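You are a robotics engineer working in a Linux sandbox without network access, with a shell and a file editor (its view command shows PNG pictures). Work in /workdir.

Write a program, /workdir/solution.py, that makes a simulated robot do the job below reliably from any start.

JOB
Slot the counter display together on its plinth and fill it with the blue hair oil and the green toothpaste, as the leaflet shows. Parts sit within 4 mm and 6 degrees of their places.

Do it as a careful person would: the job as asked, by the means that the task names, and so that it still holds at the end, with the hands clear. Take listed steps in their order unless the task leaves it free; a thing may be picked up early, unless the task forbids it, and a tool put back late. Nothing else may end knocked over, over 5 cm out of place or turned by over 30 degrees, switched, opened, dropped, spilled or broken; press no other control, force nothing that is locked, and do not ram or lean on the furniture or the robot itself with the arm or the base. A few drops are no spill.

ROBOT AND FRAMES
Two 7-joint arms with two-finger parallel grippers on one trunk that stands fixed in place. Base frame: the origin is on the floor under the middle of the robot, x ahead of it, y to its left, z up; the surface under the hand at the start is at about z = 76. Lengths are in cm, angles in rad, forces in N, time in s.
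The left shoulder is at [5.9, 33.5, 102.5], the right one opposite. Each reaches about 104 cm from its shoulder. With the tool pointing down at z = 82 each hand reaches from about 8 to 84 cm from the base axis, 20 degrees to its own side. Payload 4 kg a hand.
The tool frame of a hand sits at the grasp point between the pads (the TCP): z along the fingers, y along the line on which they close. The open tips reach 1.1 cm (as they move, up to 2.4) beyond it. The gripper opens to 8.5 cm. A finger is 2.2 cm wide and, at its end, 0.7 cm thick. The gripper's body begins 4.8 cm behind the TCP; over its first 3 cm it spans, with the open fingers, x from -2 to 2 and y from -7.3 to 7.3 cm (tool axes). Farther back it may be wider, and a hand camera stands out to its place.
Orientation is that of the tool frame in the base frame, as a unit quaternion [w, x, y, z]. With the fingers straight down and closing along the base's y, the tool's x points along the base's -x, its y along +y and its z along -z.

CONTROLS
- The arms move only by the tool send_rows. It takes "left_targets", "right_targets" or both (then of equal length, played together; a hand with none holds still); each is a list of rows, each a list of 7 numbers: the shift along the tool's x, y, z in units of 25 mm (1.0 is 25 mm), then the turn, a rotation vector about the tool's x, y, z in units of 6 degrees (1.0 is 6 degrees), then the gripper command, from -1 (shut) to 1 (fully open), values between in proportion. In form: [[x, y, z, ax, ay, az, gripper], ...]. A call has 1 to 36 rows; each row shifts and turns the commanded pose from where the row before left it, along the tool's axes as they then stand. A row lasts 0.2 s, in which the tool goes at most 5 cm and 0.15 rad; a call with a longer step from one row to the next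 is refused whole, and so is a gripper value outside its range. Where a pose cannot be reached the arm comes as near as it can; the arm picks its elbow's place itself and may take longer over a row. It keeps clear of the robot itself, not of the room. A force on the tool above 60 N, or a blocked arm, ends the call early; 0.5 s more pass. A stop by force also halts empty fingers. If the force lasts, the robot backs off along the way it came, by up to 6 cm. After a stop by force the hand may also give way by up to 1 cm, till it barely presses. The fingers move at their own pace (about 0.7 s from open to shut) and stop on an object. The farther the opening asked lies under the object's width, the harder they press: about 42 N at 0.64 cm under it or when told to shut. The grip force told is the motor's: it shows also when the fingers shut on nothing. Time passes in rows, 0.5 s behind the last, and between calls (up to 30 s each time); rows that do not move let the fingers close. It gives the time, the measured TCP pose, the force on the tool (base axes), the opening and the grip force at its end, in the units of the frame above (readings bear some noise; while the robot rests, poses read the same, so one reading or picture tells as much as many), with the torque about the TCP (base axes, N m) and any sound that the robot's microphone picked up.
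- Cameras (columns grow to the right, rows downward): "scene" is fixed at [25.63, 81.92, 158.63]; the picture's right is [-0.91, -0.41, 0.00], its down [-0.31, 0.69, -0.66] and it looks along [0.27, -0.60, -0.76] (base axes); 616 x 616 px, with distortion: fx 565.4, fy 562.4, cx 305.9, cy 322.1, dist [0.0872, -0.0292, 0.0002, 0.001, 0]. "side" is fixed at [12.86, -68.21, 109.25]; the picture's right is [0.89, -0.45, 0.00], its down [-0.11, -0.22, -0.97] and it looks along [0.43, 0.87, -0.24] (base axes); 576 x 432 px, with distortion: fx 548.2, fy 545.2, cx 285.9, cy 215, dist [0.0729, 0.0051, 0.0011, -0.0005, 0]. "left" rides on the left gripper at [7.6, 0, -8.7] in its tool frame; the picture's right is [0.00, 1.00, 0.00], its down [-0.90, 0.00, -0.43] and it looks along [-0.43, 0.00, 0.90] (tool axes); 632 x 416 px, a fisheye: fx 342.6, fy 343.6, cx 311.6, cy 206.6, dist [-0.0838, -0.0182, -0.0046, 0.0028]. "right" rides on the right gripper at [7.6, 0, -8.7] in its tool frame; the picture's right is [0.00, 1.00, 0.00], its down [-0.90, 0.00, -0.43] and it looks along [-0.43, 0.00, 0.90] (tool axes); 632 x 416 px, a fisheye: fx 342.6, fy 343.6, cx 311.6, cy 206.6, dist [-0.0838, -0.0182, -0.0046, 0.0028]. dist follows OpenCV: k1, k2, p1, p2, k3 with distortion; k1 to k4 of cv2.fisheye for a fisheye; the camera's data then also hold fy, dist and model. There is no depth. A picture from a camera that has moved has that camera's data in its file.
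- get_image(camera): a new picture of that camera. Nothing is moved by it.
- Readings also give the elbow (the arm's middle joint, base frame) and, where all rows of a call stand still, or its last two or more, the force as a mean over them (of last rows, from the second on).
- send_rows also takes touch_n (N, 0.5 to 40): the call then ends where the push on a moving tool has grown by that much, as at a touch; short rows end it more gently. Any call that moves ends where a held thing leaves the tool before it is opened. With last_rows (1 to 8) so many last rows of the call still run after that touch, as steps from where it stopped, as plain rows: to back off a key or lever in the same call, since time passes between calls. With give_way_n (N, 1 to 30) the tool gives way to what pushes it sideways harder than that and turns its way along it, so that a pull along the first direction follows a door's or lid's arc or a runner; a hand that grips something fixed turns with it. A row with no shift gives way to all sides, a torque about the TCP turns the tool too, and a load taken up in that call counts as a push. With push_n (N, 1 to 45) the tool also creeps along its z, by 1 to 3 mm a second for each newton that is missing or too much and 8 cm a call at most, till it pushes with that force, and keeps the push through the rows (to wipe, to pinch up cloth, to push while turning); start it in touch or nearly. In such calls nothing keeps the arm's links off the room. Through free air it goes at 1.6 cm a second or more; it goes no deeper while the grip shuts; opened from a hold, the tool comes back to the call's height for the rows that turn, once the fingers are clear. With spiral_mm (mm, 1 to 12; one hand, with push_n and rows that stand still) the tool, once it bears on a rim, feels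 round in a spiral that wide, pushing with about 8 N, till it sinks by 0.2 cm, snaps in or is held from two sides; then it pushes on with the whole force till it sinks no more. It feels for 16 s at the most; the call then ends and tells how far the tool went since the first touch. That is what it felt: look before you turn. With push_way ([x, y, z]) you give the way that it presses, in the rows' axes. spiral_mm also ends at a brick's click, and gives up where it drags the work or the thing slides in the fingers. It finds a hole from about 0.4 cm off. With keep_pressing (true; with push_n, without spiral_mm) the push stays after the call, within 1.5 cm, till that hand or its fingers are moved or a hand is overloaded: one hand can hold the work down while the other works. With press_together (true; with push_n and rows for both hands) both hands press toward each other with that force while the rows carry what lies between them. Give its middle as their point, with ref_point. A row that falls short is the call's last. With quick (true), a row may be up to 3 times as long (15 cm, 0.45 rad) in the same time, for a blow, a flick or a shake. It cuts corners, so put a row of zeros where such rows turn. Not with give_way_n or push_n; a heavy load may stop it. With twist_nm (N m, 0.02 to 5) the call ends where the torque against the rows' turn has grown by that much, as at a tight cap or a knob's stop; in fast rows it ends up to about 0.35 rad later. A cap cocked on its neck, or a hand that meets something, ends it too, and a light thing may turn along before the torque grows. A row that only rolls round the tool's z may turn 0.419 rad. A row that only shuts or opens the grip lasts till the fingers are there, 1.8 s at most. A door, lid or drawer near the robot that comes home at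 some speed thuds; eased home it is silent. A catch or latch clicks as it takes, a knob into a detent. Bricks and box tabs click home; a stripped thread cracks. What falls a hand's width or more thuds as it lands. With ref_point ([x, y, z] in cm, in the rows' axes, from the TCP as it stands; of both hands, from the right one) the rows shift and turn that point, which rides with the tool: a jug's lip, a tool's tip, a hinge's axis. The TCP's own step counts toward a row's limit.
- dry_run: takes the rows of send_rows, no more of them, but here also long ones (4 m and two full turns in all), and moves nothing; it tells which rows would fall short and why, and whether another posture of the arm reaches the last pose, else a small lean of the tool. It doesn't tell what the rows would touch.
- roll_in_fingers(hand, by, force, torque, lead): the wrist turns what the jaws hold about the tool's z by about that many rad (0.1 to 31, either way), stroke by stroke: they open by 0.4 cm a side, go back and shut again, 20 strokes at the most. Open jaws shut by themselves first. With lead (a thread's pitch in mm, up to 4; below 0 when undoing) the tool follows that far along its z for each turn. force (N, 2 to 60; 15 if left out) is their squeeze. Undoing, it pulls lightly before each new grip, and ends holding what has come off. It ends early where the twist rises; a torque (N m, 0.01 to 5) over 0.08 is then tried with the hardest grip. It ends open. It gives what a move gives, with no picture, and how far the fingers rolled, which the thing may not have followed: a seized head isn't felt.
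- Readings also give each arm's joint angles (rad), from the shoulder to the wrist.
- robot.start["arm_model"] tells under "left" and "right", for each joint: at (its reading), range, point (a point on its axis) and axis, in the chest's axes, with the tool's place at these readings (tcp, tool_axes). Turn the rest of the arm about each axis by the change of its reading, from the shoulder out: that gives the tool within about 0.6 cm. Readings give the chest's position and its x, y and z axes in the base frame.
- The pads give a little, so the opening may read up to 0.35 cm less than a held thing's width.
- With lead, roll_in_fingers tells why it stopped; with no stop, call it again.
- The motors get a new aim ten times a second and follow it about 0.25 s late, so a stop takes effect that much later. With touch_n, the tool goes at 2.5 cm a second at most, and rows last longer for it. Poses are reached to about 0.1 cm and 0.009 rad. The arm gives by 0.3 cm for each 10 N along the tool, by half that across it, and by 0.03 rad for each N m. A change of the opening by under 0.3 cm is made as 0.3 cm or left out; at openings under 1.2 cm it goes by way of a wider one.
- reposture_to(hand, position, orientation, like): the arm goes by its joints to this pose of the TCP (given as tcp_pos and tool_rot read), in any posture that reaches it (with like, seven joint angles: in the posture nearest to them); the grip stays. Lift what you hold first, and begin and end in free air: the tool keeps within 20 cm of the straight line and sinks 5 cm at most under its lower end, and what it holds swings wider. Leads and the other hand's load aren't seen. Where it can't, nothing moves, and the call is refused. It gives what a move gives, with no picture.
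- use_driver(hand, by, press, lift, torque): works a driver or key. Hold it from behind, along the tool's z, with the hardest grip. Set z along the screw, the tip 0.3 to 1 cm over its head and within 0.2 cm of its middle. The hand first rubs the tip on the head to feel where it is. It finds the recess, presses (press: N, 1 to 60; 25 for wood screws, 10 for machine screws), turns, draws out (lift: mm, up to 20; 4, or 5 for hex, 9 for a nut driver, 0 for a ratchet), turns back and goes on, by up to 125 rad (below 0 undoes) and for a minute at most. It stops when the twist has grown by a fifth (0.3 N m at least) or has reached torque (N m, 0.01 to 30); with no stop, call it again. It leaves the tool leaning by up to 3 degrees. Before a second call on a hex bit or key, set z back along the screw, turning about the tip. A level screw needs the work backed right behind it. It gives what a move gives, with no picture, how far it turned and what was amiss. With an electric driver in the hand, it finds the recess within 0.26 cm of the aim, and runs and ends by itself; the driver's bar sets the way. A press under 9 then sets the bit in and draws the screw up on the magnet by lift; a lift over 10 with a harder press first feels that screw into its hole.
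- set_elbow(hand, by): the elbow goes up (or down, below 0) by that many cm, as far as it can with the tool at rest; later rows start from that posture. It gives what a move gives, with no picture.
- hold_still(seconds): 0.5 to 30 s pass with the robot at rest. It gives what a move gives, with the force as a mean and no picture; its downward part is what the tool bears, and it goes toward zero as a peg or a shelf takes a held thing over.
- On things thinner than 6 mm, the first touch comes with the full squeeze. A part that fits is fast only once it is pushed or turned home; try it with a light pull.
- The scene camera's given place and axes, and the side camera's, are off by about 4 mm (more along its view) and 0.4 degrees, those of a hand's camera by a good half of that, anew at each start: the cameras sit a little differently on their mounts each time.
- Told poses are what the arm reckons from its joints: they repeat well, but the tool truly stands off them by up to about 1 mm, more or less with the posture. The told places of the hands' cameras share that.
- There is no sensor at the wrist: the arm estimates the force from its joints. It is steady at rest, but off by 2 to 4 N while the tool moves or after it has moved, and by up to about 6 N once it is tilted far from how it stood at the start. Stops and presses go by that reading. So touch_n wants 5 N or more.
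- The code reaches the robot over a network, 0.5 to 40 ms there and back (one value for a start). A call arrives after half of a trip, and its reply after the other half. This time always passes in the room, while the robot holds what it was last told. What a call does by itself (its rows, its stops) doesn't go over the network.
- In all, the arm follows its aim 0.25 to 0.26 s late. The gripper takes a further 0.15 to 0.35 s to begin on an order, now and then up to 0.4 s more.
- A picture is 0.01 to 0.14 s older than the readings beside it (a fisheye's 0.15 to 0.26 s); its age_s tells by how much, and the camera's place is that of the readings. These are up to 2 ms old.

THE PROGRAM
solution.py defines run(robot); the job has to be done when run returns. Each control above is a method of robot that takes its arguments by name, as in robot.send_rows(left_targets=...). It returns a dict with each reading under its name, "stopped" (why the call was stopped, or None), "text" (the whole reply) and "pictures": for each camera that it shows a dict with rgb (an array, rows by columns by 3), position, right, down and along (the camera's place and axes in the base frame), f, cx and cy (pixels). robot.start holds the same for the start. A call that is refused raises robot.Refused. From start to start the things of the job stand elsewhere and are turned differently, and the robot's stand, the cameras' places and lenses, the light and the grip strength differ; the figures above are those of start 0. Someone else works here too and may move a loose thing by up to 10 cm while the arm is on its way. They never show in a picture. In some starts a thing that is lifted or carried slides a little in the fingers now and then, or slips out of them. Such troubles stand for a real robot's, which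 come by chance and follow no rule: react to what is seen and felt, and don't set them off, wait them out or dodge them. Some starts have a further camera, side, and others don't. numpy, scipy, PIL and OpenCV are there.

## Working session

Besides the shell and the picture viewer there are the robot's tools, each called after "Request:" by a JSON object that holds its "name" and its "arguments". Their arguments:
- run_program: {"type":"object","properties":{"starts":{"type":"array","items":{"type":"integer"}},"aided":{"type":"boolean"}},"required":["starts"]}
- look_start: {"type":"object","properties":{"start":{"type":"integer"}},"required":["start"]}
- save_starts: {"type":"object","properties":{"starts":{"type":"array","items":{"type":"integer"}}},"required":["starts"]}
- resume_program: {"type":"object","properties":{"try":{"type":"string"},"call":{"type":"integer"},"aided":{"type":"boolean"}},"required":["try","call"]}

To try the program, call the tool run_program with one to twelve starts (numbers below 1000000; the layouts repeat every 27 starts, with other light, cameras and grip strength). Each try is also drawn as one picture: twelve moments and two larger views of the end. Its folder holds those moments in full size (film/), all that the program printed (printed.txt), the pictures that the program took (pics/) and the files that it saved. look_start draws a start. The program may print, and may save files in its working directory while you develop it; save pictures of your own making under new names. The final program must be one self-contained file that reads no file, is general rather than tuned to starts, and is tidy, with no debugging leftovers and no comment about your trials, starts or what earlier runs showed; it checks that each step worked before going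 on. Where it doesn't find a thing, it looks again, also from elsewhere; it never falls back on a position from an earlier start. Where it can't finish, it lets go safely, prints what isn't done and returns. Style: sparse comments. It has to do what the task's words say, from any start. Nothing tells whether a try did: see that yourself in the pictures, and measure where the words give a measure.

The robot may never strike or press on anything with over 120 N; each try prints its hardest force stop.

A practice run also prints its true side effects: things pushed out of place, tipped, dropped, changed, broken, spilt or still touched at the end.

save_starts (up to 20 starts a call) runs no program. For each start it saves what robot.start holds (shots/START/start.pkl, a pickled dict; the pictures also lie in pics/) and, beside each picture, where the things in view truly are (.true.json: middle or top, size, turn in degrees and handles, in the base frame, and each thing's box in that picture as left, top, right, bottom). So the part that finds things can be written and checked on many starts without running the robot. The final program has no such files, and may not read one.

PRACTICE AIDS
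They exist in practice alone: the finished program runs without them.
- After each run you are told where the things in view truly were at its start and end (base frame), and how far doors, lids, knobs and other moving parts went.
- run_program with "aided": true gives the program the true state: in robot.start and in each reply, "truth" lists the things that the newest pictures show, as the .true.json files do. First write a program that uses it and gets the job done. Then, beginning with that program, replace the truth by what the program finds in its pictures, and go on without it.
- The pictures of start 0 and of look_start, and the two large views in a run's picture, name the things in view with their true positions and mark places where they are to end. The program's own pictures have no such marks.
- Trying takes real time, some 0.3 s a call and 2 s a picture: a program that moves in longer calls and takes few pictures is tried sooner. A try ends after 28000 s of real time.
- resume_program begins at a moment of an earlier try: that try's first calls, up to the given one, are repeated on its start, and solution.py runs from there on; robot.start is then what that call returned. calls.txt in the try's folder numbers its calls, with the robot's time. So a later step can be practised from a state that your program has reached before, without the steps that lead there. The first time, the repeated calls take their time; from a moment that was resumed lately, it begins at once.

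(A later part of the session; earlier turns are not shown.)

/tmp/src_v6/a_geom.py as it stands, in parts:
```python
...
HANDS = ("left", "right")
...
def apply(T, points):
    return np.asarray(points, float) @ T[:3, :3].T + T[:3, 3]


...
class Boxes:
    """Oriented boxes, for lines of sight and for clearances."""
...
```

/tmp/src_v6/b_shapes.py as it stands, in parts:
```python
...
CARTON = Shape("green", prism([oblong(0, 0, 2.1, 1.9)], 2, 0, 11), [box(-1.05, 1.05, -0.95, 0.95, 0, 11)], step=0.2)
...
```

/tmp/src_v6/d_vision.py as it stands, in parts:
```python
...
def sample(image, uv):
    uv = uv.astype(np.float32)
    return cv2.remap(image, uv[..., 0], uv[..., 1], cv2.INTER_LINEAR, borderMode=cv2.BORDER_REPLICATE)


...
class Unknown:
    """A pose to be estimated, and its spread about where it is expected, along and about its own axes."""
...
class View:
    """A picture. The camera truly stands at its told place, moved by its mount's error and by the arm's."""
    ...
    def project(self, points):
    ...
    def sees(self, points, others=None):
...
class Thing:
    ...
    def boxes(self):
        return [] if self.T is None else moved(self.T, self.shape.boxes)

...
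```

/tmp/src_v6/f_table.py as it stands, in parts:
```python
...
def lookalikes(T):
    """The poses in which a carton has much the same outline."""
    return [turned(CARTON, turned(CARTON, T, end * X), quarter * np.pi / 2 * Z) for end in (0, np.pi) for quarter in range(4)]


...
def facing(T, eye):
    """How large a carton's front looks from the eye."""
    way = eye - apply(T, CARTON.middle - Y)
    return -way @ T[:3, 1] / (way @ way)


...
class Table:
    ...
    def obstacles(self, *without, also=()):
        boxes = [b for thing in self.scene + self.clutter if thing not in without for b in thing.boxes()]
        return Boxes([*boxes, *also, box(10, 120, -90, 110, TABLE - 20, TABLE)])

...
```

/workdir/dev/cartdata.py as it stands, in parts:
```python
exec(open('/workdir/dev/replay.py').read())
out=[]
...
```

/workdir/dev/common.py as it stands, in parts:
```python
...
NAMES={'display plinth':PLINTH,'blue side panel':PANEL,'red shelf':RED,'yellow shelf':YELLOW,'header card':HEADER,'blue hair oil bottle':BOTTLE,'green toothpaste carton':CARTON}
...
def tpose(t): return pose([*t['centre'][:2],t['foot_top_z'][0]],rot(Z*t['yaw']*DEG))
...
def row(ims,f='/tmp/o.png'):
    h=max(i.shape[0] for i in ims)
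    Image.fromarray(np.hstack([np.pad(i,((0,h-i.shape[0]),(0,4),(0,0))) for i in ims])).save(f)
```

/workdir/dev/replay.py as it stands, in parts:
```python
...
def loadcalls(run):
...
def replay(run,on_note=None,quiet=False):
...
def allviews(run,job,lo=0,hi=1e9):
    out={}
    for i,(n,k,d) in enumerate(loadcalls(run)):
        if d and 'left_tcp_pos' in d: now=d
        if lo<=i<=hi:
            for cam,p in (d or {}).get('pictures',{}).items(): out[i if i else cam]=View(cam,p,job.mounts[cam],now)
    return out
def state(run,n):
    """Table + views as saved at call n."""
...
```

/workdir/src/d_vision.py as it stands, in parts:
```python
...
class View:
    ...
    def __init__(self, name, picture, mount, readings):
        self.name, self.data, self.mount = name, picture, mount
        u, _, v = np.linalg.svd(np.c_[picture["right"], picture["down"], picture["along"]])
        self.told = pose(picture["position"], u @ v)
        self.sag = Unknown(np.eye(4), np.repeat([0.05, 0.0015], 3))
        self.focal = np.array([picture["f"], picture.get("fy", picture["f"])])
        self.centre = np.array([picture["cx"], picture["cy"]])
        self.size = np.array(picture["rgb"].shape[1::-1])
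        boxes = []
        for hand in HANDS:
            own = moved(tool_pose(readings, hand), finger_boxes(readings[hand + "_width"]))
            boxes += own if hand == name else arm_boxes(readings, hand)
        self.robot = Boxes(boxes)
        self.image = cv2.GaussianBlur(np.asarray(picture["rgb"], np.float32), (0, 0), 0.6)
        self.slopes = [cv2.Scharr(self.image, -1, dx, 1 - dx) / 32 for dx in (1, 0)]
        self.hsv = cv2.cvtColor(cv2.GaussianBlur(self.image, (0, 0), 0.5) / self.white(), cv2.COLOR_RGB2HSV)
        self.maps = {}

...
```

```bash
cd /workdir && cat src/b_shapes.py && cat src/g_plan.py
```

```text
# ---------------------------------------------------------------- the parts; each has its origin in the middle of its foot

SPAN = 10.8                       # grooves, shelf slots and header notches, from the middle
PITCH = 3.8
PLINTH_TOP, GROOVE_FLOOR = 2.2, 0.6
RED_TAB, YELLOW_TAB, FORK = (-3.4, 4.6), (1.7, 6.6), (5.1, 14.0)    # y and z of the seats on a side panel
TAB, NOTCH = 1.35, 1.5


def prism(loops, axis, lo, hi):
    """Edges of an extruded outline (anticlockwise) with holes (clockwise): ends, face normals, sharpness."""
    w, u, v = np.roll(np.eye(3), -axis, 0)
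    edges = []
    for loop in loops:
        corners = np.array([a * u + b * v for a, b in loop])
        ends = np.roll(corners, -1, 0)
        normals = unit(np.cross(ends - corners, w))
        for a, b, n, before in zip(corners, ends, normals, np.roll(normals, 1, 0)):
            edges += [(a + lo * w, b + lo * w, n, -w, True), (a + hi * w, b + hi * w, n, w, True),
                      (a + lo * w, a + hi * w, n, before, n @ before < 0.6)]
    return edges


def oblong(x, y, length, width, radius=0.0):
    loop = []
    for k, (sx, sy) in enumerate(((1, 1), (-1, 1), (-1, -1), (1, -1))):
        for a in (k + np.linspace(0, 1, 3 if radius else 1)) * np.pi / 2:
            loop.append((x + sx * (length / 2 - radius) + radius * np.cos(a),
                         y + sy * (width / 2 - radius) + radius * np.sin(a)))
    return loop


def loft(sections, sides=24):
    """Edges of a smooth body through sections of (height, half length, half width, squareness)."""
    a = (np.arange(sides) + 0.5) * 2 * np.pi / sides
    c, s = np.cos(a), np.sin(a)
    rings = [np.c_[rx * np.sign(c) * np.abs(c) ** (2 / e), ry * np.sign(s) * np.abs(s) ** (2 / e), np.full(sides, z)]
             for z, rx, ry, e in sections]
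    normals = [unit(np.cross(np.roll(low, -1, 0) - low, high - low)) for low, high in zip(rings, rings[1:])]
    edges = [(low[i], high[i], n[i], n[i - 1], False) for low, high, n in zip(rings, rings[1:], normals) for i in range(sides)]
    for ring, below, above in zip(rings, [[-Z] * sides] + normals, normals + [[Z] * sides]):
        edges += [(ring[i - 1], ring[i], below[i - 1], above[i - 1], below[i - 1] @ above[i - 1] < 0.2) for i in range(sides)]
    return edges


class Shape:
    """Prints are edges at which the colour ends within a face; it lies to their right."""

    def __init__(self, colour, edges, boxes, patches=None, prints=(), step=0.3):
        rows = []
        for k, (a, b, n1, n2, sharp) in enumerate([*edges, *prints]):
            count = max(1, int(round(np.linalg.norm(b - a) / step)))
            rows += [np.r_[a + (b - a) * (i + 0.5) / count, (b - a) / count, n1, n2, sharp, k >= len(edges)] for i in range(count)]
        rows = np.array(rows)
        self.points, self.along, self.n1, self.n2 = (rows[:, i:i + 3] for i in (0, 3, 6, 9))
        self.sharp, self.printed = rows[:, 12:].T > 0
        self.outward = np.where(self.printed[:, None], np.cross(self.n1, self.along), self.n1 + self.n2)
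        self.colour, self.boxes, self.solid = colour, boxes, Boxes(boxes)
        self.paint = np.random.default_rng(0).permutation(lattice(patches or boxes, 0.7, inset=0.3))
        self.hull = lattice(boxes, 1.0, shell=True)
        self.lo, self.hi = self.hull.min(0), self.hull.max(0)
        self.middle, self.axis = (self.lo + self.hi) / 2, np.eye(3)[np.argmax(self.hi - self.lo)]


class Bulk:
    """Something that only hides and obstructs."""
    colour = None

    def __init__(self, *boxes):
        self.boxes = list(boxes)


class Patch:
    def __init__(self, colour, *boxes, frame=np.eye(4)):
        self.colour, self.paint = colour, np.random.default_rng(0).permutation(lattice(moved(frame, boxes), 0.6))


def plinth_shape():
    edges = prism([oblong(0, 0, 25, 15)], 2, 0, PLINTH_TOP)
    for x in (-SPAN, SPAN):
        edges += prism([oblong(x, 0, 0.9, 12.4)[::-1]], 2, GROOVE_FLOOR, PLINTH_TOP)[1::3]
    return Shape("wood", edges, [box(-12.5, 12.5, -7.5, 7.5, 0, PLINTH_TOP)],
                 [box(-10, 10, -7.3, 7.3, PLINTH_TOP, PLINTH_TOP)], step=0.4)


def panel_shape():
    def tab(y, z):
        return [(y + 0.9, z), (y + 0.9, z + 0.95), (y + 0.65, z + TAB), (y - 0.65, z + TAB), (y - 0.9, z + 0.95), (y - 0.9, z)]

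    low, high = RED_TAB[1], YELLOW_TAB[1]
    outline = [(-6, 0), (6, 0), (6, 16.5), (5.55, 16.5), (5.4, 16.2), (5.4, FORK[1]), (4.8, FORK[1]), (4.8, 16.2), (4.65, 16.5),
               (4.2, 16.5), (4.2, high), *tab(*YELLOW_TAB), (-0.8, high), (-0.8, low), *tab(*RED_TAB), (-6, low)]
    blocks = [(-6, 6, 0, low), (-0.8, 6, low, high), (4.2, 6, high, FORK[1]), (4.2, 4.6, FORK[1], 16.5), (5.6, 6, FORK[1], 16.5)]
    blocks += [(y - 0.75, y + 0.75, z, z + 1.2) for y, z in (RED_TAB, YELLOW_TAB)]
    return Shape("navy", prism([outline], 0, -0.3, 0.3), [box(-0.3, 0.3, *b) for b in blocks])


def shelf_shape(colour, length, width, radius):
    holes = [(-SPAN, 0.95, 2.12, 0)] + [(i * PITCH, length, width, radius) for i in range(-2, 3)] + [(SPAN, 0.95, 2.12, 0)]
    loops = [oblong(0, 0, 24, 4.4)] + [oblong(x, 0, *size)[::-1] for x, *size in holes]
    cuts = [-12] + [x + s * l / 2 for x, l, _, _ in holes for s in (-1, 1)] + [12]
    boxes = [box(-12, 12, s * width / 2, s * 2.2, 0, 0.5) for s in (-1, 1)]
    boxes += [box(a, b, -width / 2 - 0.1, width / 2 + 0.1, 0, 0.5) for a, b in zip(cuts[::2], cuts[1::2])]
    return Shape(colour, prism(loops, 2, 0, 0.5), boxes)


def header_shape():
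    def notch(x):
        return [(x - 0.6, 0), (x - 0.4, 0.6), (x - 0.4, NOTCH), (x + 0.4, NOTCH), (x + 0.4, 0.6), (x + 0.6, 0)]

    outline = [(-12.5, 0), *notch(-SPAN), *notch(SPAN), (12.5, 0), (12.5, 7.5), (-12.5, 7.5)]
    blocks = [(-12.5, 12.5, NOTCH, 7.5), (-10.1, 10.1, 0, NOTCH), (-12.5, -11.5, 0, NOTCH), (11.5, 12.5, 0, NOTCH)]
    stripe = [(np.array([s * x, 0.2 * s, z]), np.array([-s * x, 0.2 * s, z]), s * Y, s * Y, True)
              for s in (-1, 1) for x, z in ((12, 6.65), (-12, 7.23))]
    return Shape("navy", prism([[(z, x) for x, z in outline[::-1]]], 1, -0.2, 0.2),
                 [box(a, b, -0.2, 0.2, c, d) for a, b, c, d in blocks], prints=stripe)


def bottle_shape():
    body = loft([(0, 1.12, 0.75, 3.3), (0.55, 1.33, 0.93, 3.3), (6.5, 1.33, 0.93, 3.3), (7.3, 1.06, 0.82, 2.8), (8.6, 0.5, 0.48, 2)])
    edges = [edge for edge in body if edge[0][2] < 8] + loft([(8.62, 0.78, 0.78, 2), (10.55, 0.78, 0.78, 2)])
    label = [(x, 0.93 * (1 - abs(x / 1.33) ** 3.3) ** 0.3, z) for z, s in ((0.9, 1.02), (5.75, -1.02)) for x in np.linspace(-s, s, 5)]
    prints = [(a, b, s * Y, s * Y, True) for s in (-1, 1) for corners in [np.multiply(label, [s, s, 1])]
              for a, b in zip(corners, np.roll(corners, 1, 0))]
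    boxes = [box(-1.27, 1.27, -0.4, 0.4, 0.6, 6.4), box(-0.9, 0.9, -0.82, 0.82, 0.5, 6.6), box(-0.35, 0.35, -0.35, 0.35, 0, 9),
             box(-0.53, 0.53, -0.53, 0.53, 8.62, 10.5)]
    patches = [box(-0.9, 0.9, -0.7, 0.7, 5.9, 8.1), box(-1.2, 1.2, -0.7, 0.7, 0, 1), *(box(s, 1.3 * s, -0.4, 0.4, 1, 6) for s in (-1, 1))]
    return Shape("blue", edges, boxes, patches, prints, step=0.2)


PLINTH, PANEL, HEADER = plinth_shape(), panel_shape(), header_shape()
YELLOW, RED = shelf_shape("yellow", 2.45, 2.22, 0), shelf_shape("red", 3.05, 2.25, 0.5)
CARTON = Shape("green", prism([oblong(0, 0, 2.1, 1.9)], 2, 0, 11), [box(-1.05, 1.05, -0.95, 0.95, 0, 11)], step=0.2)
BOTTLE = bottle_shape()


# what else stands on the table, with a margin, and the colours by which it is found
PAGE = pose(rotation=rot(30 * DEG * Y))
CLUTTER = {
    "leaflet": (Bulk(*moved(PAGE, [box(-1, 12, -1, 43, -5, 32)])),
                [Patch("red", box(0, 0, 2, 12.5, 2.8, 4.4), frame=PAGE), Patch("yellow", box(0, 0, 2, 12.5, 5.2, 6.8), frame=PAGE),
                 Patch("wood", box(0, 0, 2, 12.5, 7.5, 8.2), box(0, 0, 31, 37, 21.5, 23.5), frame=PAGE)]),
    "spray bottle": (Bulk(box(-4, 4, -4.5, 4.5, 0, 28), box(-2.8, 2.8, -6.6, 6.6, 0, 28)),
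                     [Patch("teal", *(box(x, x, s * y, s * y, 1, 10) for x, y in ((-2.9, 1), (-2.4, 3), (-1.7, 4.3), (-1.1, 4.9)) for s in (1, -1)))]),
    "tape dispenser": (Bulk(box(-9.5, 9.5, -4.8, 4.8, 0, 11.5)), [Patch("red", *(box(-8, 8, y, y, 0.5, 4.5) for y in (-2.8, 2.8)))])}


# ---------------------------------------------------------------- grasps

# Two faces that the pads can take, depth back from their tips; at the given tilts the part can be set in its place.
Pinch = namedtuple("Pinch", "contact axis width depth play tilts cost", defaults=((), 0))
Move = namedtuple("Move", "cost hand grasp T slot flip", defaults=(None, None))


def pinches(shape):
    if shape is CARTON:
        return [Pinch((0, 0, z), axis, width, 1.5, 1.4, tilts, cost)
                for z, tilts in ((9.6, range(0, 60, 8)), (8.4, (40, 48, 56)), (5.5, ()), (3.4, ()), (1.4, ()))
                for axis, width, cost in ((Y, 1.9, 0), (X, 2.1, 0.7))]
    if shape is BOTTLE:
        return ([Pinch((0, 0, 9.6), axis, 1.5, 1.05, 1.6, range(0, 60, 8)) for axis in (X, Y)]
                + [Pinch((0, 0, z), axis, width, 1.2, 1.4) for z in (1.7, 3.4, 5.2) for axis, width in ((X, 2.68), (Y, 1.88))])
    if shape is PANEL:
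        return ([Pinch((0, 0.8, 5.3), X, 0.6, 1.7, 2.0, (24, 32)), Pinch((0, 5.1, 13.5), X, 0.6, 1.8, 2.0, (0, 8, 16), 5)]
                + [Pinch((0, y, z), X, 0.6, 1.2, 2.0) for y, z in ((-4, 2.5), (0, 1.8), (4.2, 2), (4.4, 6), (5.1, 10))]
                + [Pinch((0, 5.1, z), Y, 1.8, 1.2, 1.6) for z in (9.2, 10.2, 11.4, 12.8, 14.4, 16)]
                + [Pinch((0, y, height / 2), Z, height, 1.2, 1.6) for y, height in ((-0.7, 6.6), (-3.4, 5.95), (-5.7, 4.6))])
    if shape is HEADER:
        return ([Pinch((x, 0, 5.8), Y, 0.4, 1.8, 2.2, range(0, 30, 8), abs(x) / 3) for x in (0, -3, 3, -5, 5)]
                + [Pinch((x, 0, z), Y, 0.4, 1.2, 2.2) for x, z in ((10.7, 4), (12.2, 6.2), (5, 1.7)) for x in (x, -x)]
                + [Pinch((x, 0, 3.75), Z, 7.5, 1.0, 1.0) for x in (0, -3, 3, -6, 6, -8.8, 8.8)])
    out = [Pinch((x, 0, 0.25), Y, 4.4, 1.5, 1.4, range(0, 30, 8) if shape is YELLOW and abs(x) < 4 else (), abs(x) / 2)
           for x in PITCH * np.arange(-2.5, 3, 0.5)]
    out += [Pinch((x, y, 0.25), Z, 0.5, 1.0, 2.0) for x in PITCH * np.arange(-2.5, 3) for y in (-1.2, 1.2)]
    return out + [Pinch((x, y, 0.25), Y, 1.1, 1.5, 1.0, (0, 8, 16) if abs(x) < 4 else (), abs(x) / 2)
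                  for x in PITCH * np.arange(-2, 3) for y in (-1.66, 1.66) if shape is RED]


class Grasp:
    """T is the tool in the part's frame. A plate held by its edges can roll about the hinge."""

    def __init__(self, shape, pinch, side, tilt):
        y, z = side * pinch.axis, X if pinch.axis[2] else -Z
        axes = np.c_[np.cross(y, z), y, z] @ rot(-tilt * DEG * Y)
        self.shape, self.contact, self.width, self.depth = shape, np.array(pinch.contact), pinch.width, pinch.depth
        if shape in (YELLOW, RED, BOTTLE) and abs(tilt) <= 60:
            self.depth = min(self.depth, (self.depth - 1.1 * abs(np.sin(tilt * DEG))) / np.cos(tilt * DEG))
        self.T = pose(self.contact - axes[:, 2] * (tip(self.width) - self.depth), axes)
        self.open, self.loose = self.width + pinch.play, self.width + 0.6
        self.shut = max(self.width - (0.25 if shape is CARTON else 0.7), 0)
        self.hinge = np.cross(y, np.eye(3)[np.argmin(shape.hi - shape.lo)]) * (shape not in (CARTON, BOTTLE))
        self.seats = tilt in pinch.tilts and (shape is not PANEL or side < 0)
        self.cost = pinch.cost + (tilt / 25) ** 2 * (3 if shape in (YELLOW, RED) else 1)

    def at(self, T, opening=None):
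        grasp = copy.copy(self)
        grasp.T, grasp.open = T, opening or self.open
        return grasp

    def twists(self, width):
        """How the part may have turned about its length. A carton cannot without prising the pads apart."""
        if self.shape is CARTON:
            return wrap(4 * heading(self.T[:3, 1])) / 4 + np.array([-1, 0, 1]) * max(width - self.width, 0) / 1.5
        return np.arange(-30, 31, 5) * DEG if self.shape is BOTTLE else []

    @cached_property
    def possible(self):
        surface = apply(inv(self.T), np.vstack([self.shape.points[::2], self.shape.hull]))
        return self.depth > 0 and all(Boxes(finger_boxes(width) + BODY_BOXES).gap(surface, 1) > 0.03 for width in (self.loose, self.open))

    def leaves_room(self, other):
        if not -0.65 < self.T[:3, 2] @ other.T[:3, 2] < 0.45 or np.linalg.norm(self.contact - other.contact) < 3 or not other.possible:
            return False
        hand = Boxes(moved(inv(other.T) @ self.T, finger_boxes(self.width) + finger_boxes(self.open) + BODY_BOXES))
        return hand.gap(BODY_POINTS, 3) > 2.5 and all(hand.gap(hand_points(other.open) - back * Z, 1) > 0.9 for back in (0, 3))


GRASPS = {shape: [Grasp(shape, pinch, side, tilt) for pinch in pinches(shape) for side in (1, -1)
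                  for tilt in {*pinch.tilts, *range(-165, 181, 15)}] for shape in DEPTH}


def other_hand(hand):
    return HANDS[hand == "left"]


def upward(T):
    """The steepest way up between the pads."""
    return unit(Z - T[2, 1] * T[:3, 1])


def reaching(cost, grasp, T, lift, *where):
    for hand in HANDS:
        worst = max(0, *(strain(hand, shifted(T, up * Z)) for up in (0, lift)))
        if worst < 1:
            yield Move(cost + 2 * worst ** 2 + ramp(abs(wind(hand, T) - 165 * DEG), 150 * DEG, 180 * DEG), hand, grasp, T, *where)


def picks(table, thing, grasps, shift=0, rolls=(0,)):
    """Ways to take a part where it lies, easiest first. The fingertips just graze what it lies on.
    With rolls, in degrees, the hand leans aside and the part turns to the pads as they close."""
    obstacles, out = table.obstacles(thing), []
    for grasp, roll in itertools.product(grasps, rolls):
        turn, wider = pose(rotation=rot(roll * DEG * Z)), abs(roll) / 30
        place = shifted(thing.T, shift) @ turn
        T, less = place @ grasp.T, 0
        if T[2, 2] > -0.55 or not grasp.possible:
            continue
        tips = np.array([(x, y * (width / 2 + thick), tip(width)) for x in (-1.1, 1.1) for y in (-1, 1)
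                         for width, thick in ((grasp.width, 0.3), (grasp.loose + wider, 0.7))[:1 + bool(roll)]])
        for _ in range(2):
            less += max(0.03 + wider / 10 - obstacles.gap(apply(T, tips - less * Z), 1), 0) / -T[2, 2]
        if less > grasp.depth:
            continue
        T = T @ pose(-less * Z)
        body_gap = obstacles.gap(apply(T, BODY_POINTS), 3)
        for opening, tight in ((grasp.open + wider, 0), (grasp.loose + wider, 2)):
            gaps = [obstacles.gap(apply(T, hand_points(opening)) + up * upward(T), 1) for up in (0, 0.8, 2.5, 4)]
            if min(gaps) > 0.03 and body_gap > 0.8:
                cost = ramp(min(gaps[1:]), 0.8, 0) + 0.7 * ramp(body_gap, 2.5, 0.8) + 0.3 * less + (1 + T[2, 2]) + tight + 2 * wider
                lever = np.linalg.norm((apply(thing.T, grasp.contact) - thing.middle)[:2])
                T = T @ pose(min(less, 0.15) * Z)
                out += reaching(cost + lever / 15, grasp.at(inv(place) @ T, opening), T, 6.5, None, turn)
                break
    return sorted(out, key=lambda move: move.cost)


def leaning_picks(table, thing, shift=0):
    return picks(table, thing, GRASPS[thing.shape], shift, (-20, -10, 10, 20) if thing.shape in (CARTON, BOTTLE) else ())


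def puts(table, thing, slot, grasps, slack=0.0):
    """Ways to set a part into a slot, easiest first."""
    obstacles, out = table.obstacles(thing), []
    for grasp, flip in itertools.product([grasp for grasp in grasps if grasp.seats and grasp.possible], flips(thing.shape)):
        T = table.seat(thing.shape, slot) @ flip @ grasp.T
        gap, body_gap = (obstacles.gap(apply(T, points), 3) + slack for points in (hand_points(grasp.loose), BODY_POINTS))
        if gap > 0.02 and body_gap > 0.8:
            out += reaching(grasp.cost + 1.5 * ramp(gap, 0.8, 0) + 0.7 * ramp(body_gap, 2.5, 0.8), grasp, T, DEPTH[thing.shape] + 4, slot, flip)
    return sorted(out, key=lambda move: move.cost)


def takers(hand, grasp, goals):
    """Grasps for the other hand beside this one: first those that can set the part, then those that can pass it back."""
    ready = dict.fromkeys(goal.grasp for goal in goals if goal.hand != hand)
    yield from ((0, taker) for taker in ready if grasp.leaves_room(taker))
    wanted = list(dict.fromkeys(goal.grasp for goal in goals))[:6]
    for taker in sorted(GRASPS[grasp.shape], key=lambda g: abs(g.T[:3, 2] @ grasp.T[:3, 2]) + np.linalg.norm(g.contact - g.shape.middle) / 10):
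        if any(taker.leaves_room(goal) for goal in wanted) and grasp.leaves_room(taker):
            yield 1, taker


def meetings(table, hand, giver, taker):
    """Poses of a part in the air at which both hands have it, each leaning in from its own side."""
    left, right = (grasp.T[:3, 2] for grasp in ((giver, taker) if hand == "left" else (taker, giver)))
    down, across = unit(left + right), unit(right - left)
    frame = pose((giver.contact + taker.contact) / 2, np.c_[np.cross(across, down), across, down])
    ahead = np.clip(table.area[0, 0] + 10, 46, 54)
    for z, tilt, yaw, x in itertools.product((94, 100, 107, 114), (15, 40, -10), (0, -25, 25), (ahead, ahead - 8)):
        yield pose((x, 0, z), aimed(yaw * DEG, tilt * DEG)) @ inv(frame)


def way_out(table, thing):
    """The shift that frees a part from what it stands in or lies under, so that it can go straight up."""
    hull = apply(thing.T, thing.shape.hull)
    ways = sorted((way for way in (*thing.T[:3, :3].T, *-thing.T[:3, :3].T) if way[2] > -0.1), key=lambda way: -way[2])
    obstacles = table.obstacles(thing)
    least = min(obstacles.gap(hull), 0) - 0.2
    if least < -0.7:
        return 3 * ways[0]
    for length, way in itertools.product((0, 2, 4, 6, 9, 12), ways):
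        steps = [s * way for s in np.arange(0, length, 0.5)] + [length * way + s * Z for s in np.arange(0, 9, 0.25)]
        if all(obstacles.gap(hull + step, 1) > least for step in steps):
            return (length + 0.5) * way + 0.2 * Z if length else 0 * Z
    return 0 * Z


def drags(table, thing):
    """Ways to draw a part, with shut fingertips on its top, to where they can get round it; each with its shift."""
    hull, obstacles, fingers = apply(thing.T, thing.shape.hull), table.obstacles(thing), hand_points(0)
    least, middle, along = min(obstacles.gap(hull), 0) - 0.25, hull.mean(0), thing.T[:3, :3] @ thing.shape.axis
    bounds = np.vstack([table.area, middle[:2]]) - middle[:2]
    shifts, touches = [0 * Z], []
    for length, angle in itertools.product((2, 4, 8, 12, 17), range(0, 360, 20)):
        way = rot((heading(along) + angle * DEG) * Z)[:2, 0]
        shift = np.r_[np.clip(length * way, bounds.min(0), bounds.max(0)), 0]
        if np.linalg.norm(shifts - shift, axis=1).min() > 1 and all(obstacles.gap(hull + s * shift, 1) > least for s in np.linspace(0, 1, 16)):
            shifts.append(shift)
    for aside, yaw, tilt in itertools.product((0, -3.5, 3.5), range(0, 360, 30), range(-30, 46, 15)):
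        top = hull[np.linalg.norm(hull - middle - aside * along - Z, axis=1).argmin()]
        R = aimed(yaw * DEG, tilt * DEG)
        edge = np.array([-1.1 * np.sign(R[2, 0].round(3)), 0, tip(0)])
        touches += reaching(abs(aside) / 3 + abs(abs(tilt) - 15) / 20, None, pose(top, R) @ pose(-edge), 4)
    touches.sort(key=lambda move: move.cost)
    for ways in (partial(picks, grasps=GRASPS[thing.shape]), leaning_picks):
        ease = np.array([min(sum(np.exp(-move.cost / 2) for move in ways(table, thing, shift=shift)), 6) for shift in shifts])
        worth = (ease - ease[0]) / (12 + np.linalg.norm(shifts, axis=1))
        for shift in (shifts[k] for k in np.argsort(-worth) if worth[k] > 0):
            clear = (move for move in touches if strain(move.hand, shifted(move.T, shift)) < 1 and all(
                obstacles.gap(apply(move.T, fingers) + step, 1) > 0.25 for step in (3 * Z, *np.linspace(0 * Z, shift, 9))))
            yield from ((move, shift) for move in itertools.islice(clear, 2))
```

```bash
cd /workdir && grep -n "print\|FORCED\|TROUBLE\|PLACED tooth\|loose" runs/029_start116/log.txt | cut -c1-220; echo; grep -n "print\|FORCED\|TROUBLE\|PLACED tooth\|loose" runs/029_start111/log.txt | cut -c1-220; cat dev/common.py
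```

```text
97:[234 t374 p66] FORCED DROP red shelf 6 16
99:[235 t375 p66] TROUBLE the red shelf slipped out of the fingers 
102:[252 t402 p71] loose [47.50 11.50 76.00] [.71 .70 .68] [.91 .91 .91] | T 51.2 1.7 78.2 y-72 t18 d[.03 .05 -.07] 0.5 myt19
135:[324 t503 p95] FORCED DROP toothpaste carton 11 15
138:[325 t504 p95] TROUBLE the toothpaste carton slipped out of the fingers 
141:[342 t529 p100] loose [58.50 34.50 76.50] [.83] [.82 .82 .82] | T 56.6 36.8 77.0 y31 t90 d[.04 .03 -.02] 8.5 myt90
142:[342 t529 p100] print [1.58 .70 1.68 1.00] | T 56.6 36.8 77.0 y31 t90 d[.04 .03 -.02] 8.5 myt90
143:[346 t556 p101] print [2.58 1.38 2.33 1.00] | T 56.6 36.8 77.0 y31 t90 d[.04 .03 -.02] 8.5 myt90
144:[346 t556 p101] print [2.58 1.38 2.33 1.00] | T 56.6 36.8 77.0 y31 t90 d[.04 .03 -.02] 8.5 myt90
175:[406 t648 p117] PLACED toothpaste carton -2 | T 63.3 23.9 83.7 y-95 t180 d[.15 -.07 -.03] 0.0 myt0
185:[440 t720 p122] FORCED DROP toothpaste carton 1 22
187:[441 t722 p122] TROUBLE the toothpaste carton slipped out of the fingers 
190:[458 t752 p127] loose [75.00 -10.50 85.50] [.52 .52] [.88 .88 .88] | T 74.5 -10.3 82.1 y-90 t0 d[.09 -.08 -.06] -0.6
215:[511 t844 p141] PLACED toothpaste carton -1 | T 62.8 20.2 83.7 y-95 t0 d[.02 .10 .03] -0.3
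237:[553 t908 p153] PLACED toothpaste carton 0 | T 62.6 16.3 83.7 y-95 t0 d[.11 -.08 .01] 0.0
259:[600 t984 p165] PLACED toothpaste carton 1 | T 62.2 12.6 83.7 y-96 t0 d[.11 -.10 .01] 0.7
268:[626 t1024 p169] FORCED DROP toothpaste carton 6 23
270:[627 t1026 p169] TROUBLE the toothpaste carton slipped out of the fingers 
273:[645 t1057 p174] loose [75.00 -25.50 81.00] [.49 .47 .47] [.86 .86 .70] | T 74.5 -29.7 79.4 y90 t117 d[.08 -.10 .02] -0.2 myt117
274:[645 t1057 p174] print [.61 .33 .53 .20] | T 74.5 -29.7 79.4 y90 t117 d[.08 -.10 .02] -0.2 myt63
275:[649 t1074 p175] print [1.47 .74 1.34 .55] | T 74.5 -29.7 79.4 y90 t117 d[.08 -.10 .02] -0.2 myt63
276:[649 t1074 p175] print [1.47 .74 1.34 .55] | T 74.5 -29.7 79.4 y90 t117 d[.08 -.10 .02] -0.2 myt63
317:[751 t1255 p199] PLACED toothpaste carton 2 | T 61.9 8.8 83.7 y-95 t180 d[.03 -.06 .01] 0.3 myt0
348:[819 t1354 p215] FORCED DROP hair oil bottle 10 22
350:[820 t1356 p215] TROUBLE the hair oil bottle slipped out of the fingers 
353:[837 t1389 p220] loose [72.00 6.00 77.00] [.58 .56 .53] [.83 .83 .83] | T 70.4 4.8 77.2 y137 t90 d[.07 -.01 -.07] -0.5 myt90

110:[260 t484 p70] FORCED DROP toothpaste carton 10 25
112:[261 t486 p70] TROUBLE the toothpaste carton slipped out of the fingers 
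115:[279 t524 p75] loose [59.00 10.00 77.00] [.83] [.80 .79 .74] | T 62.0 10.2 79.8 y-89 t57 d[.13 -.08 .01] 58.1 myt123
116:[279 t524 p75] print [1.95 1.14 1.98 1.43] | T 62.0 10.2 79.8 y-89 t57 d[.13 -.08 .01] -10.1 myt123
117:[283 t561 p76] print [2.75 1.90 2.58 1.63] | T 62.0 10.2 79.8 y-89 t57 d[.13 -.08 .01] -10.1 myt123
118:[283 t561 p76] print [2.75 1.90 2.58 1.63] | T 62.0 10.2 79.8 y-89 t57 d[.13 -.08 .01] -10.1 myt123
157:[378 t760 p100] PLACED toothpaste carton -2 | T 48.9 28.0 83.7 y-83 t180 d[.13 -.03 .08] -0.2 myt0
179:[430 t849 p120] PLACED toothpaste carton -1 | T 49.3 24.0 83.7 y-83 t0 d[.06 .09 .05] -0.6
203:[494 t953 p141] PLACED toothpaste carton 0 | T 49.8 20.3 83.7 y-83 t0 d[-.00 .08 .05] -0.2
214:[517 t992 p145] TROUBLE the toothpaste carton slipped out of the fingers 
217:[534 t1032 p150] loose [63.00 -16.00 83.00] [.60 .58] [.90 .90 .90] | T 62.7 -16.1 82.1 y-91 t0 d[-.00 .03 -.01] 0.5
244:[598 t1171 p173] PLACED toothpaste carton 1 | T 50.2 16.5 83.7 y-83 t0 d[.07 .00 .08] -0.6
266:[649 t1252 p193] PLACED toothpaste carton 2 | T 50.7 12.9 83.7 y-83 t0 d[.05 .02 .06] -0.2
275:[673 t1296 p197] FORCED DROP hair oil bottle 17 27
277:[674 t1298 p197] TROUBLE the hair oil bottle slipped out of the fingers 
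280:[691 t1330 p202] loose [37.50 38.50 77.50] [.72 .63] [.81 .81 .81] | T 37.4 40.0 77.2 y-1 t90 d[.06 .08 -.10] 0.1 myt90
296:[713 t1394 p206] FORCED DROP hair oil bottle 23 29
298:[714 t1396 p206] TROUBLE the hair oil bottle slipped out of the fingers 
301:[732 t1434 p211] loose [46.50 28.00 86.50] [.54] [.87 .87 .87] | T 46.0 27.6 85.9 y-83 t25 d[.03 -.00 .05] -1.5 myt25
315:[748 t1470 p212] TROUBLE the fingers did not get hold of the hair oil bottle 
318:[766 t1503 p217] loose [46.50 28.00 86.50] [.48] [.88 .88 .88] | T 46.0 27.6 85.9 y-84 t25 d[.01 -.03 .08] -0.6 myt25
332:[779 t1537 p218] TROUBLE the fingers did not get hold of the hair oil bottle 
335:[797 t1570 p223] loose [46.50 28.00 86.50] [.51 .49] [.89 .89 .89] | T 45.9 27.6 85.9 y-84 t25 d[.10 -.04 .04] -0.8 myt25
349:[810 t1598 p224] TROUBLE the fingers did not get hold of the hair oil bottle 
374:    note("TROUBLE", trouble)
import sys,glob,json,pickle
sys.path.insert(0,'/workdir/dev')
import camlib
from camlib import load,montage,truth
from PIL import Image
for _f in sorted(glob.glob(__import__('os').environ.get('SRC','/workdir/src')+'/*.py')): exec(compile(open(_f).read(),_f,'exec'))
def note(*a,**k): pass
NAMES={'display plinth':PLINTH,'blue side panel':PANEL,'red shelf':RED,'yellow shelf':YELLOW,'header card':HEADER,'blue hair oil bottle':BOTTLE,'green toothpaste carton':CARTON}
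SN={PLINTH:'plinth',PANEL:'panel',RED:'red',YELLOW:'yellow',HEADER:'header',BOTTLE:'bottle',CARTON:'carton'}
def tpose(t): return pose([*t['centre'][:2],t['foot_top_z'][0]],rot(Z*t['yaw']*DEG))
np.set_printoptions(precision=3,suppress=True,linewidth=170)
def overlay(view,things,scene=None,k=2,crop=True):
    im=cv2.resize(np.asarray(view.data['rgb']),None,fx=k,fy=k,interpolation=cv2.INTER_CUBIC); allp=[]
    for t in things:
        if t.T is None or t.shape.colour is None: continue
        l=Outline(view,t.shape,t.T,Boxes(b for o in (scene or things) if o is not t for b in o.boxes()),4)
        if l.count<8: continue
        l.match(1.0); allp.append(l.uv)
        for p,m,tr in zip(l.uv,l.miss,l.trust):
            cv2.circle(im,tuple(np.round(((p+.5)*k-.5)*16).astype(int)),12,(0,255,0) if abs(m)<1 and tr>.3 else (255,0,255),-1,cv2.LINE_AA,4)
    if crop and allp:
        p=np.vstack(allp)*k; a=np.maximum(p.min(0)-30,0).astype(int); b=(p.max(0)+30).astype(int); im=im[a[1]:b[1],a[0]:b[0]]
    return im[::-1,::-1] if view.name in HANDS else im
def row(ims,f='/tmp/o.png'):
    h=max(i.shape[0] for i in ims)
    Image.fromarray(np.hstack([np.pad(i,((0,h-i.shape[0]),(0,4),(0,0))) for i in ims])).save(f)
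```

```bash
cd /workdir; ls dev
```

```text
badplot.py
botdata.py
botfit.py
cal0.py
calls.py
camlib.py
cartdata.py
common.py
crop.py
ed.py
errs.py
exp_drag.py
hook.py
joints.py
leaf.py
lg.py
lifttest.py
loads.py
loadtest.py
loose.py
mc.py
mv.py
replay.py
slides.py
slips.py
smoke.py
snap.py
snaps.py
tries.sh
```

```bash
cd /workdir && cat > /tmp/pr.py <<'E'
exec(open('/workdir/dev/replay.py').read())
z,x=np.mgrid[11:0:-0.025,-1.1:1.11:0.025]
ims=[]
for run,n,m in (('29_116',342,346),('29_116',645,649),('29_111',279,283)):
    s=state(run,n); tb=s['tb']; c=s['thing']; views=s['views']+[s['view'](m)]
    others=tb.obstacles(c,*tb.clutter)
    for k,T in enumerate(lookalikes(c.T)[:4]):
        for v in views:
            size=v.focal[0]*facing(T,v.T[:3,3])
            if size>5:
                uv,seen=v.sees(apply(T,np.dstack([x,0*x-1,z])),others)
                im=np.clip(sample(v.image,uv),0,255).astype(np.uint8).copy()
                cv2.putText(im,f'{k} {size:.0f}',(2,14),0,.5,(255,0,0),1); cv2.putText(im,f'{seen.mean():.2f}',(2,30),0,.5,(255,0,0),1)
                ims.append(im)
    ims.append(np.zeros((440,20,3),np.uint8))
row(ims)
E
python3 /tmp/pr.py
```

```text
(no output)
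```

View /tmp/o.png

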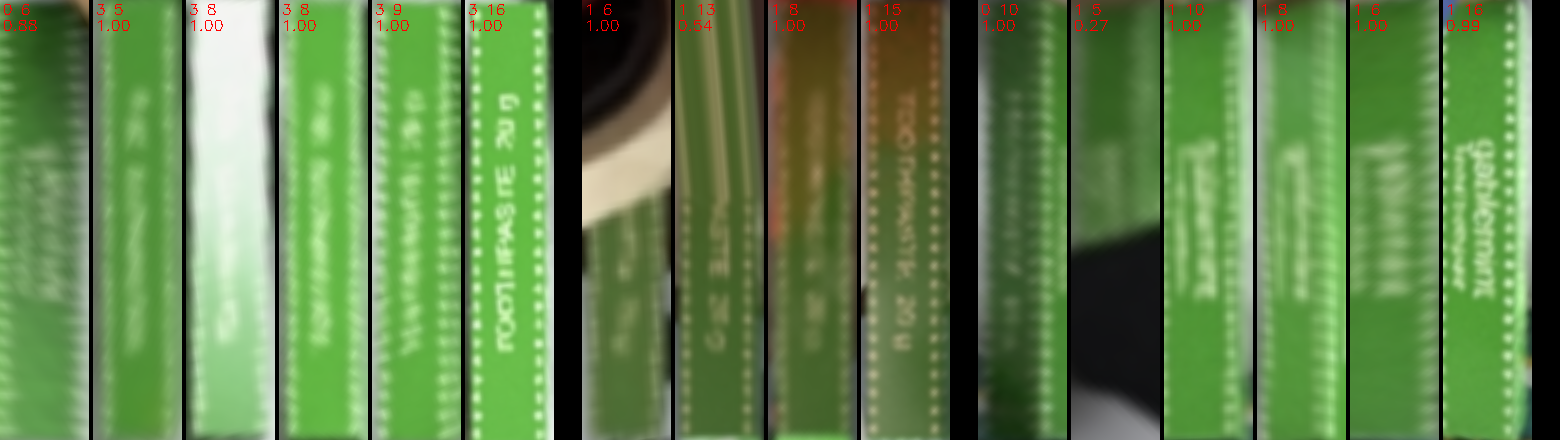

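```bash
cd /workdir && cat dev/cartdata.py; cat > /tmp/pr2.py <<'E'
exec(open('/workdir/dev/replay.py').read())
z,x=np.mgrid[11:0:-0.025,-1.3:1.31:0.025]
out=[]
for run in ('28_31','28_21'):
    calls=loadcalls(run); best={k:[] for k in range(4)}
    mount=Unknown(np.eye(4),np.ones(6))
    for i,(n,k,d) in enumerate(calls):
        if d and 'left_tcp_pos' in d: now=d
        if n!='get_image': continue
        (cam,p),=d['pictures'].items()
        if cam not in HANDS: continue
        tr=d['truth']; tr=tr['things'] if isinstance(tr,dict) else tr
        ths=[Thing(t['name'],NAMES[t['name']],tpose(t)) for t in tr if t['name'] in NAMES and t['tilt']<2]
        v=None
        for c in ths:
            if c.shape is not CARTON: continue
            for q,T in enumerate(lookalikes(c.T)[:4]):
                size=p['f']*facing(T,np.array(p['position']))
                if size>9:
                    v=v or View(cam,p,mount,now)
                    others=Boxes(b for o in ths if o is not c for b in o.boxes())
                    uv,seen=v.sees(apply(T,np.dstack([x,0*x-1,z])[::10,::10]),others)
                    if seen.mean()>.8:
                        uv,_=v.project(apply(T,np.dstack([x,0*x-1,z])))
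                        im=np.clip(sample(v.image,uv),0,255).astype(np.uint8).copy()
                        cv2.putText(im,f'{q} {size:.0f}',(2,14),0,.5,(255,0,0),1)
                        best[q].append((size,i,im))
    for q in range(4): out+=[b[2] for b in sorted(best[q],key=lambda b:-b[0])[:2]]
    out.append(np.zeros((440,20,3),np.uint8))
row(out)
E
python3 /tmp/pr2.py
```

```text
exec(open('/workdir/dev/replay.py').read())
out=[]
for run in ('10_0','10_3','11_5','11_6','11_7','11_16'):
    r,_,st=run.partition('_')
    ns=sorted(int(f.split('_')[-1][:-4]) for f in glob.glob(f'/workdir/runs/{int(r):03d}_start{st}/state_*.pkl'))
    s=state(run,ns[-1]); tb=s['tb']
    for n,cam in s['pics']:
        if cam not in HANDS or n>800: continue
        v=s['view'](n); ts=things_of(v)
        ths=[Thing(t['name'],NAMES[t['name']],tpose(t)) for t in ts if t['tilt']<3 or t['tilt']>177]; tl=[t['tilt'] for t in ts if t['tilt']<3 or t['tilt']>177]
        scene=ths+[k.stand for k in tb.kits]
        for th,tilt in zip(ths,tl):
            if th.shape is not CARTON or np.linalg.norm(th.middle-v.T[:3,3])>40 or th.T[2,3]>79: continue
            b=Body([th],[.1,.1,.05,.01,.01,.02]); settle([b],[v],scene)
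            others=Boxes(x for o in scene if o is not th for x in o.boxes())
            for k in range(4):
                F=th.T@pose(rotation=rot(k*np.pi/2*Z)); h=(.95,1.05)[k%2]
                u,z=np.meshgrid(np.arange(-.9,.91,.05),np.arange(10,.99,-.1))
                P=apply(F,np.dstack([u,np.full_like(u,-h),z]).reshape(-1,3))
                e=v.T[:3,3]-P.mean(0); d=np.linalg.norm(e); c=unit(e)@-F[:3,1]
                if c<.25: continue
                uv,seen=v.sees(P,others); seen=seen.reshape(u.shape)
                if seen[20:70].mean()<.8: continue
                uv=uv.reshape(*u.shape,2); a=uv[45,-1]-uv[45,0]; t=unit(uv[50,18]-uv[40,18]); px=abs(a[0]*t[1]-a[1]*t[0])/1.8
                out.append(dict(run=run,n=n,k=k,tilt=tilt,d=d,c=c,px=px,im=sample(v.image,uv),seen=seen))
    print(run,len(out),flush=True)
pickle.dump(out,open('/tmp/cart.pkl','wb'))
```

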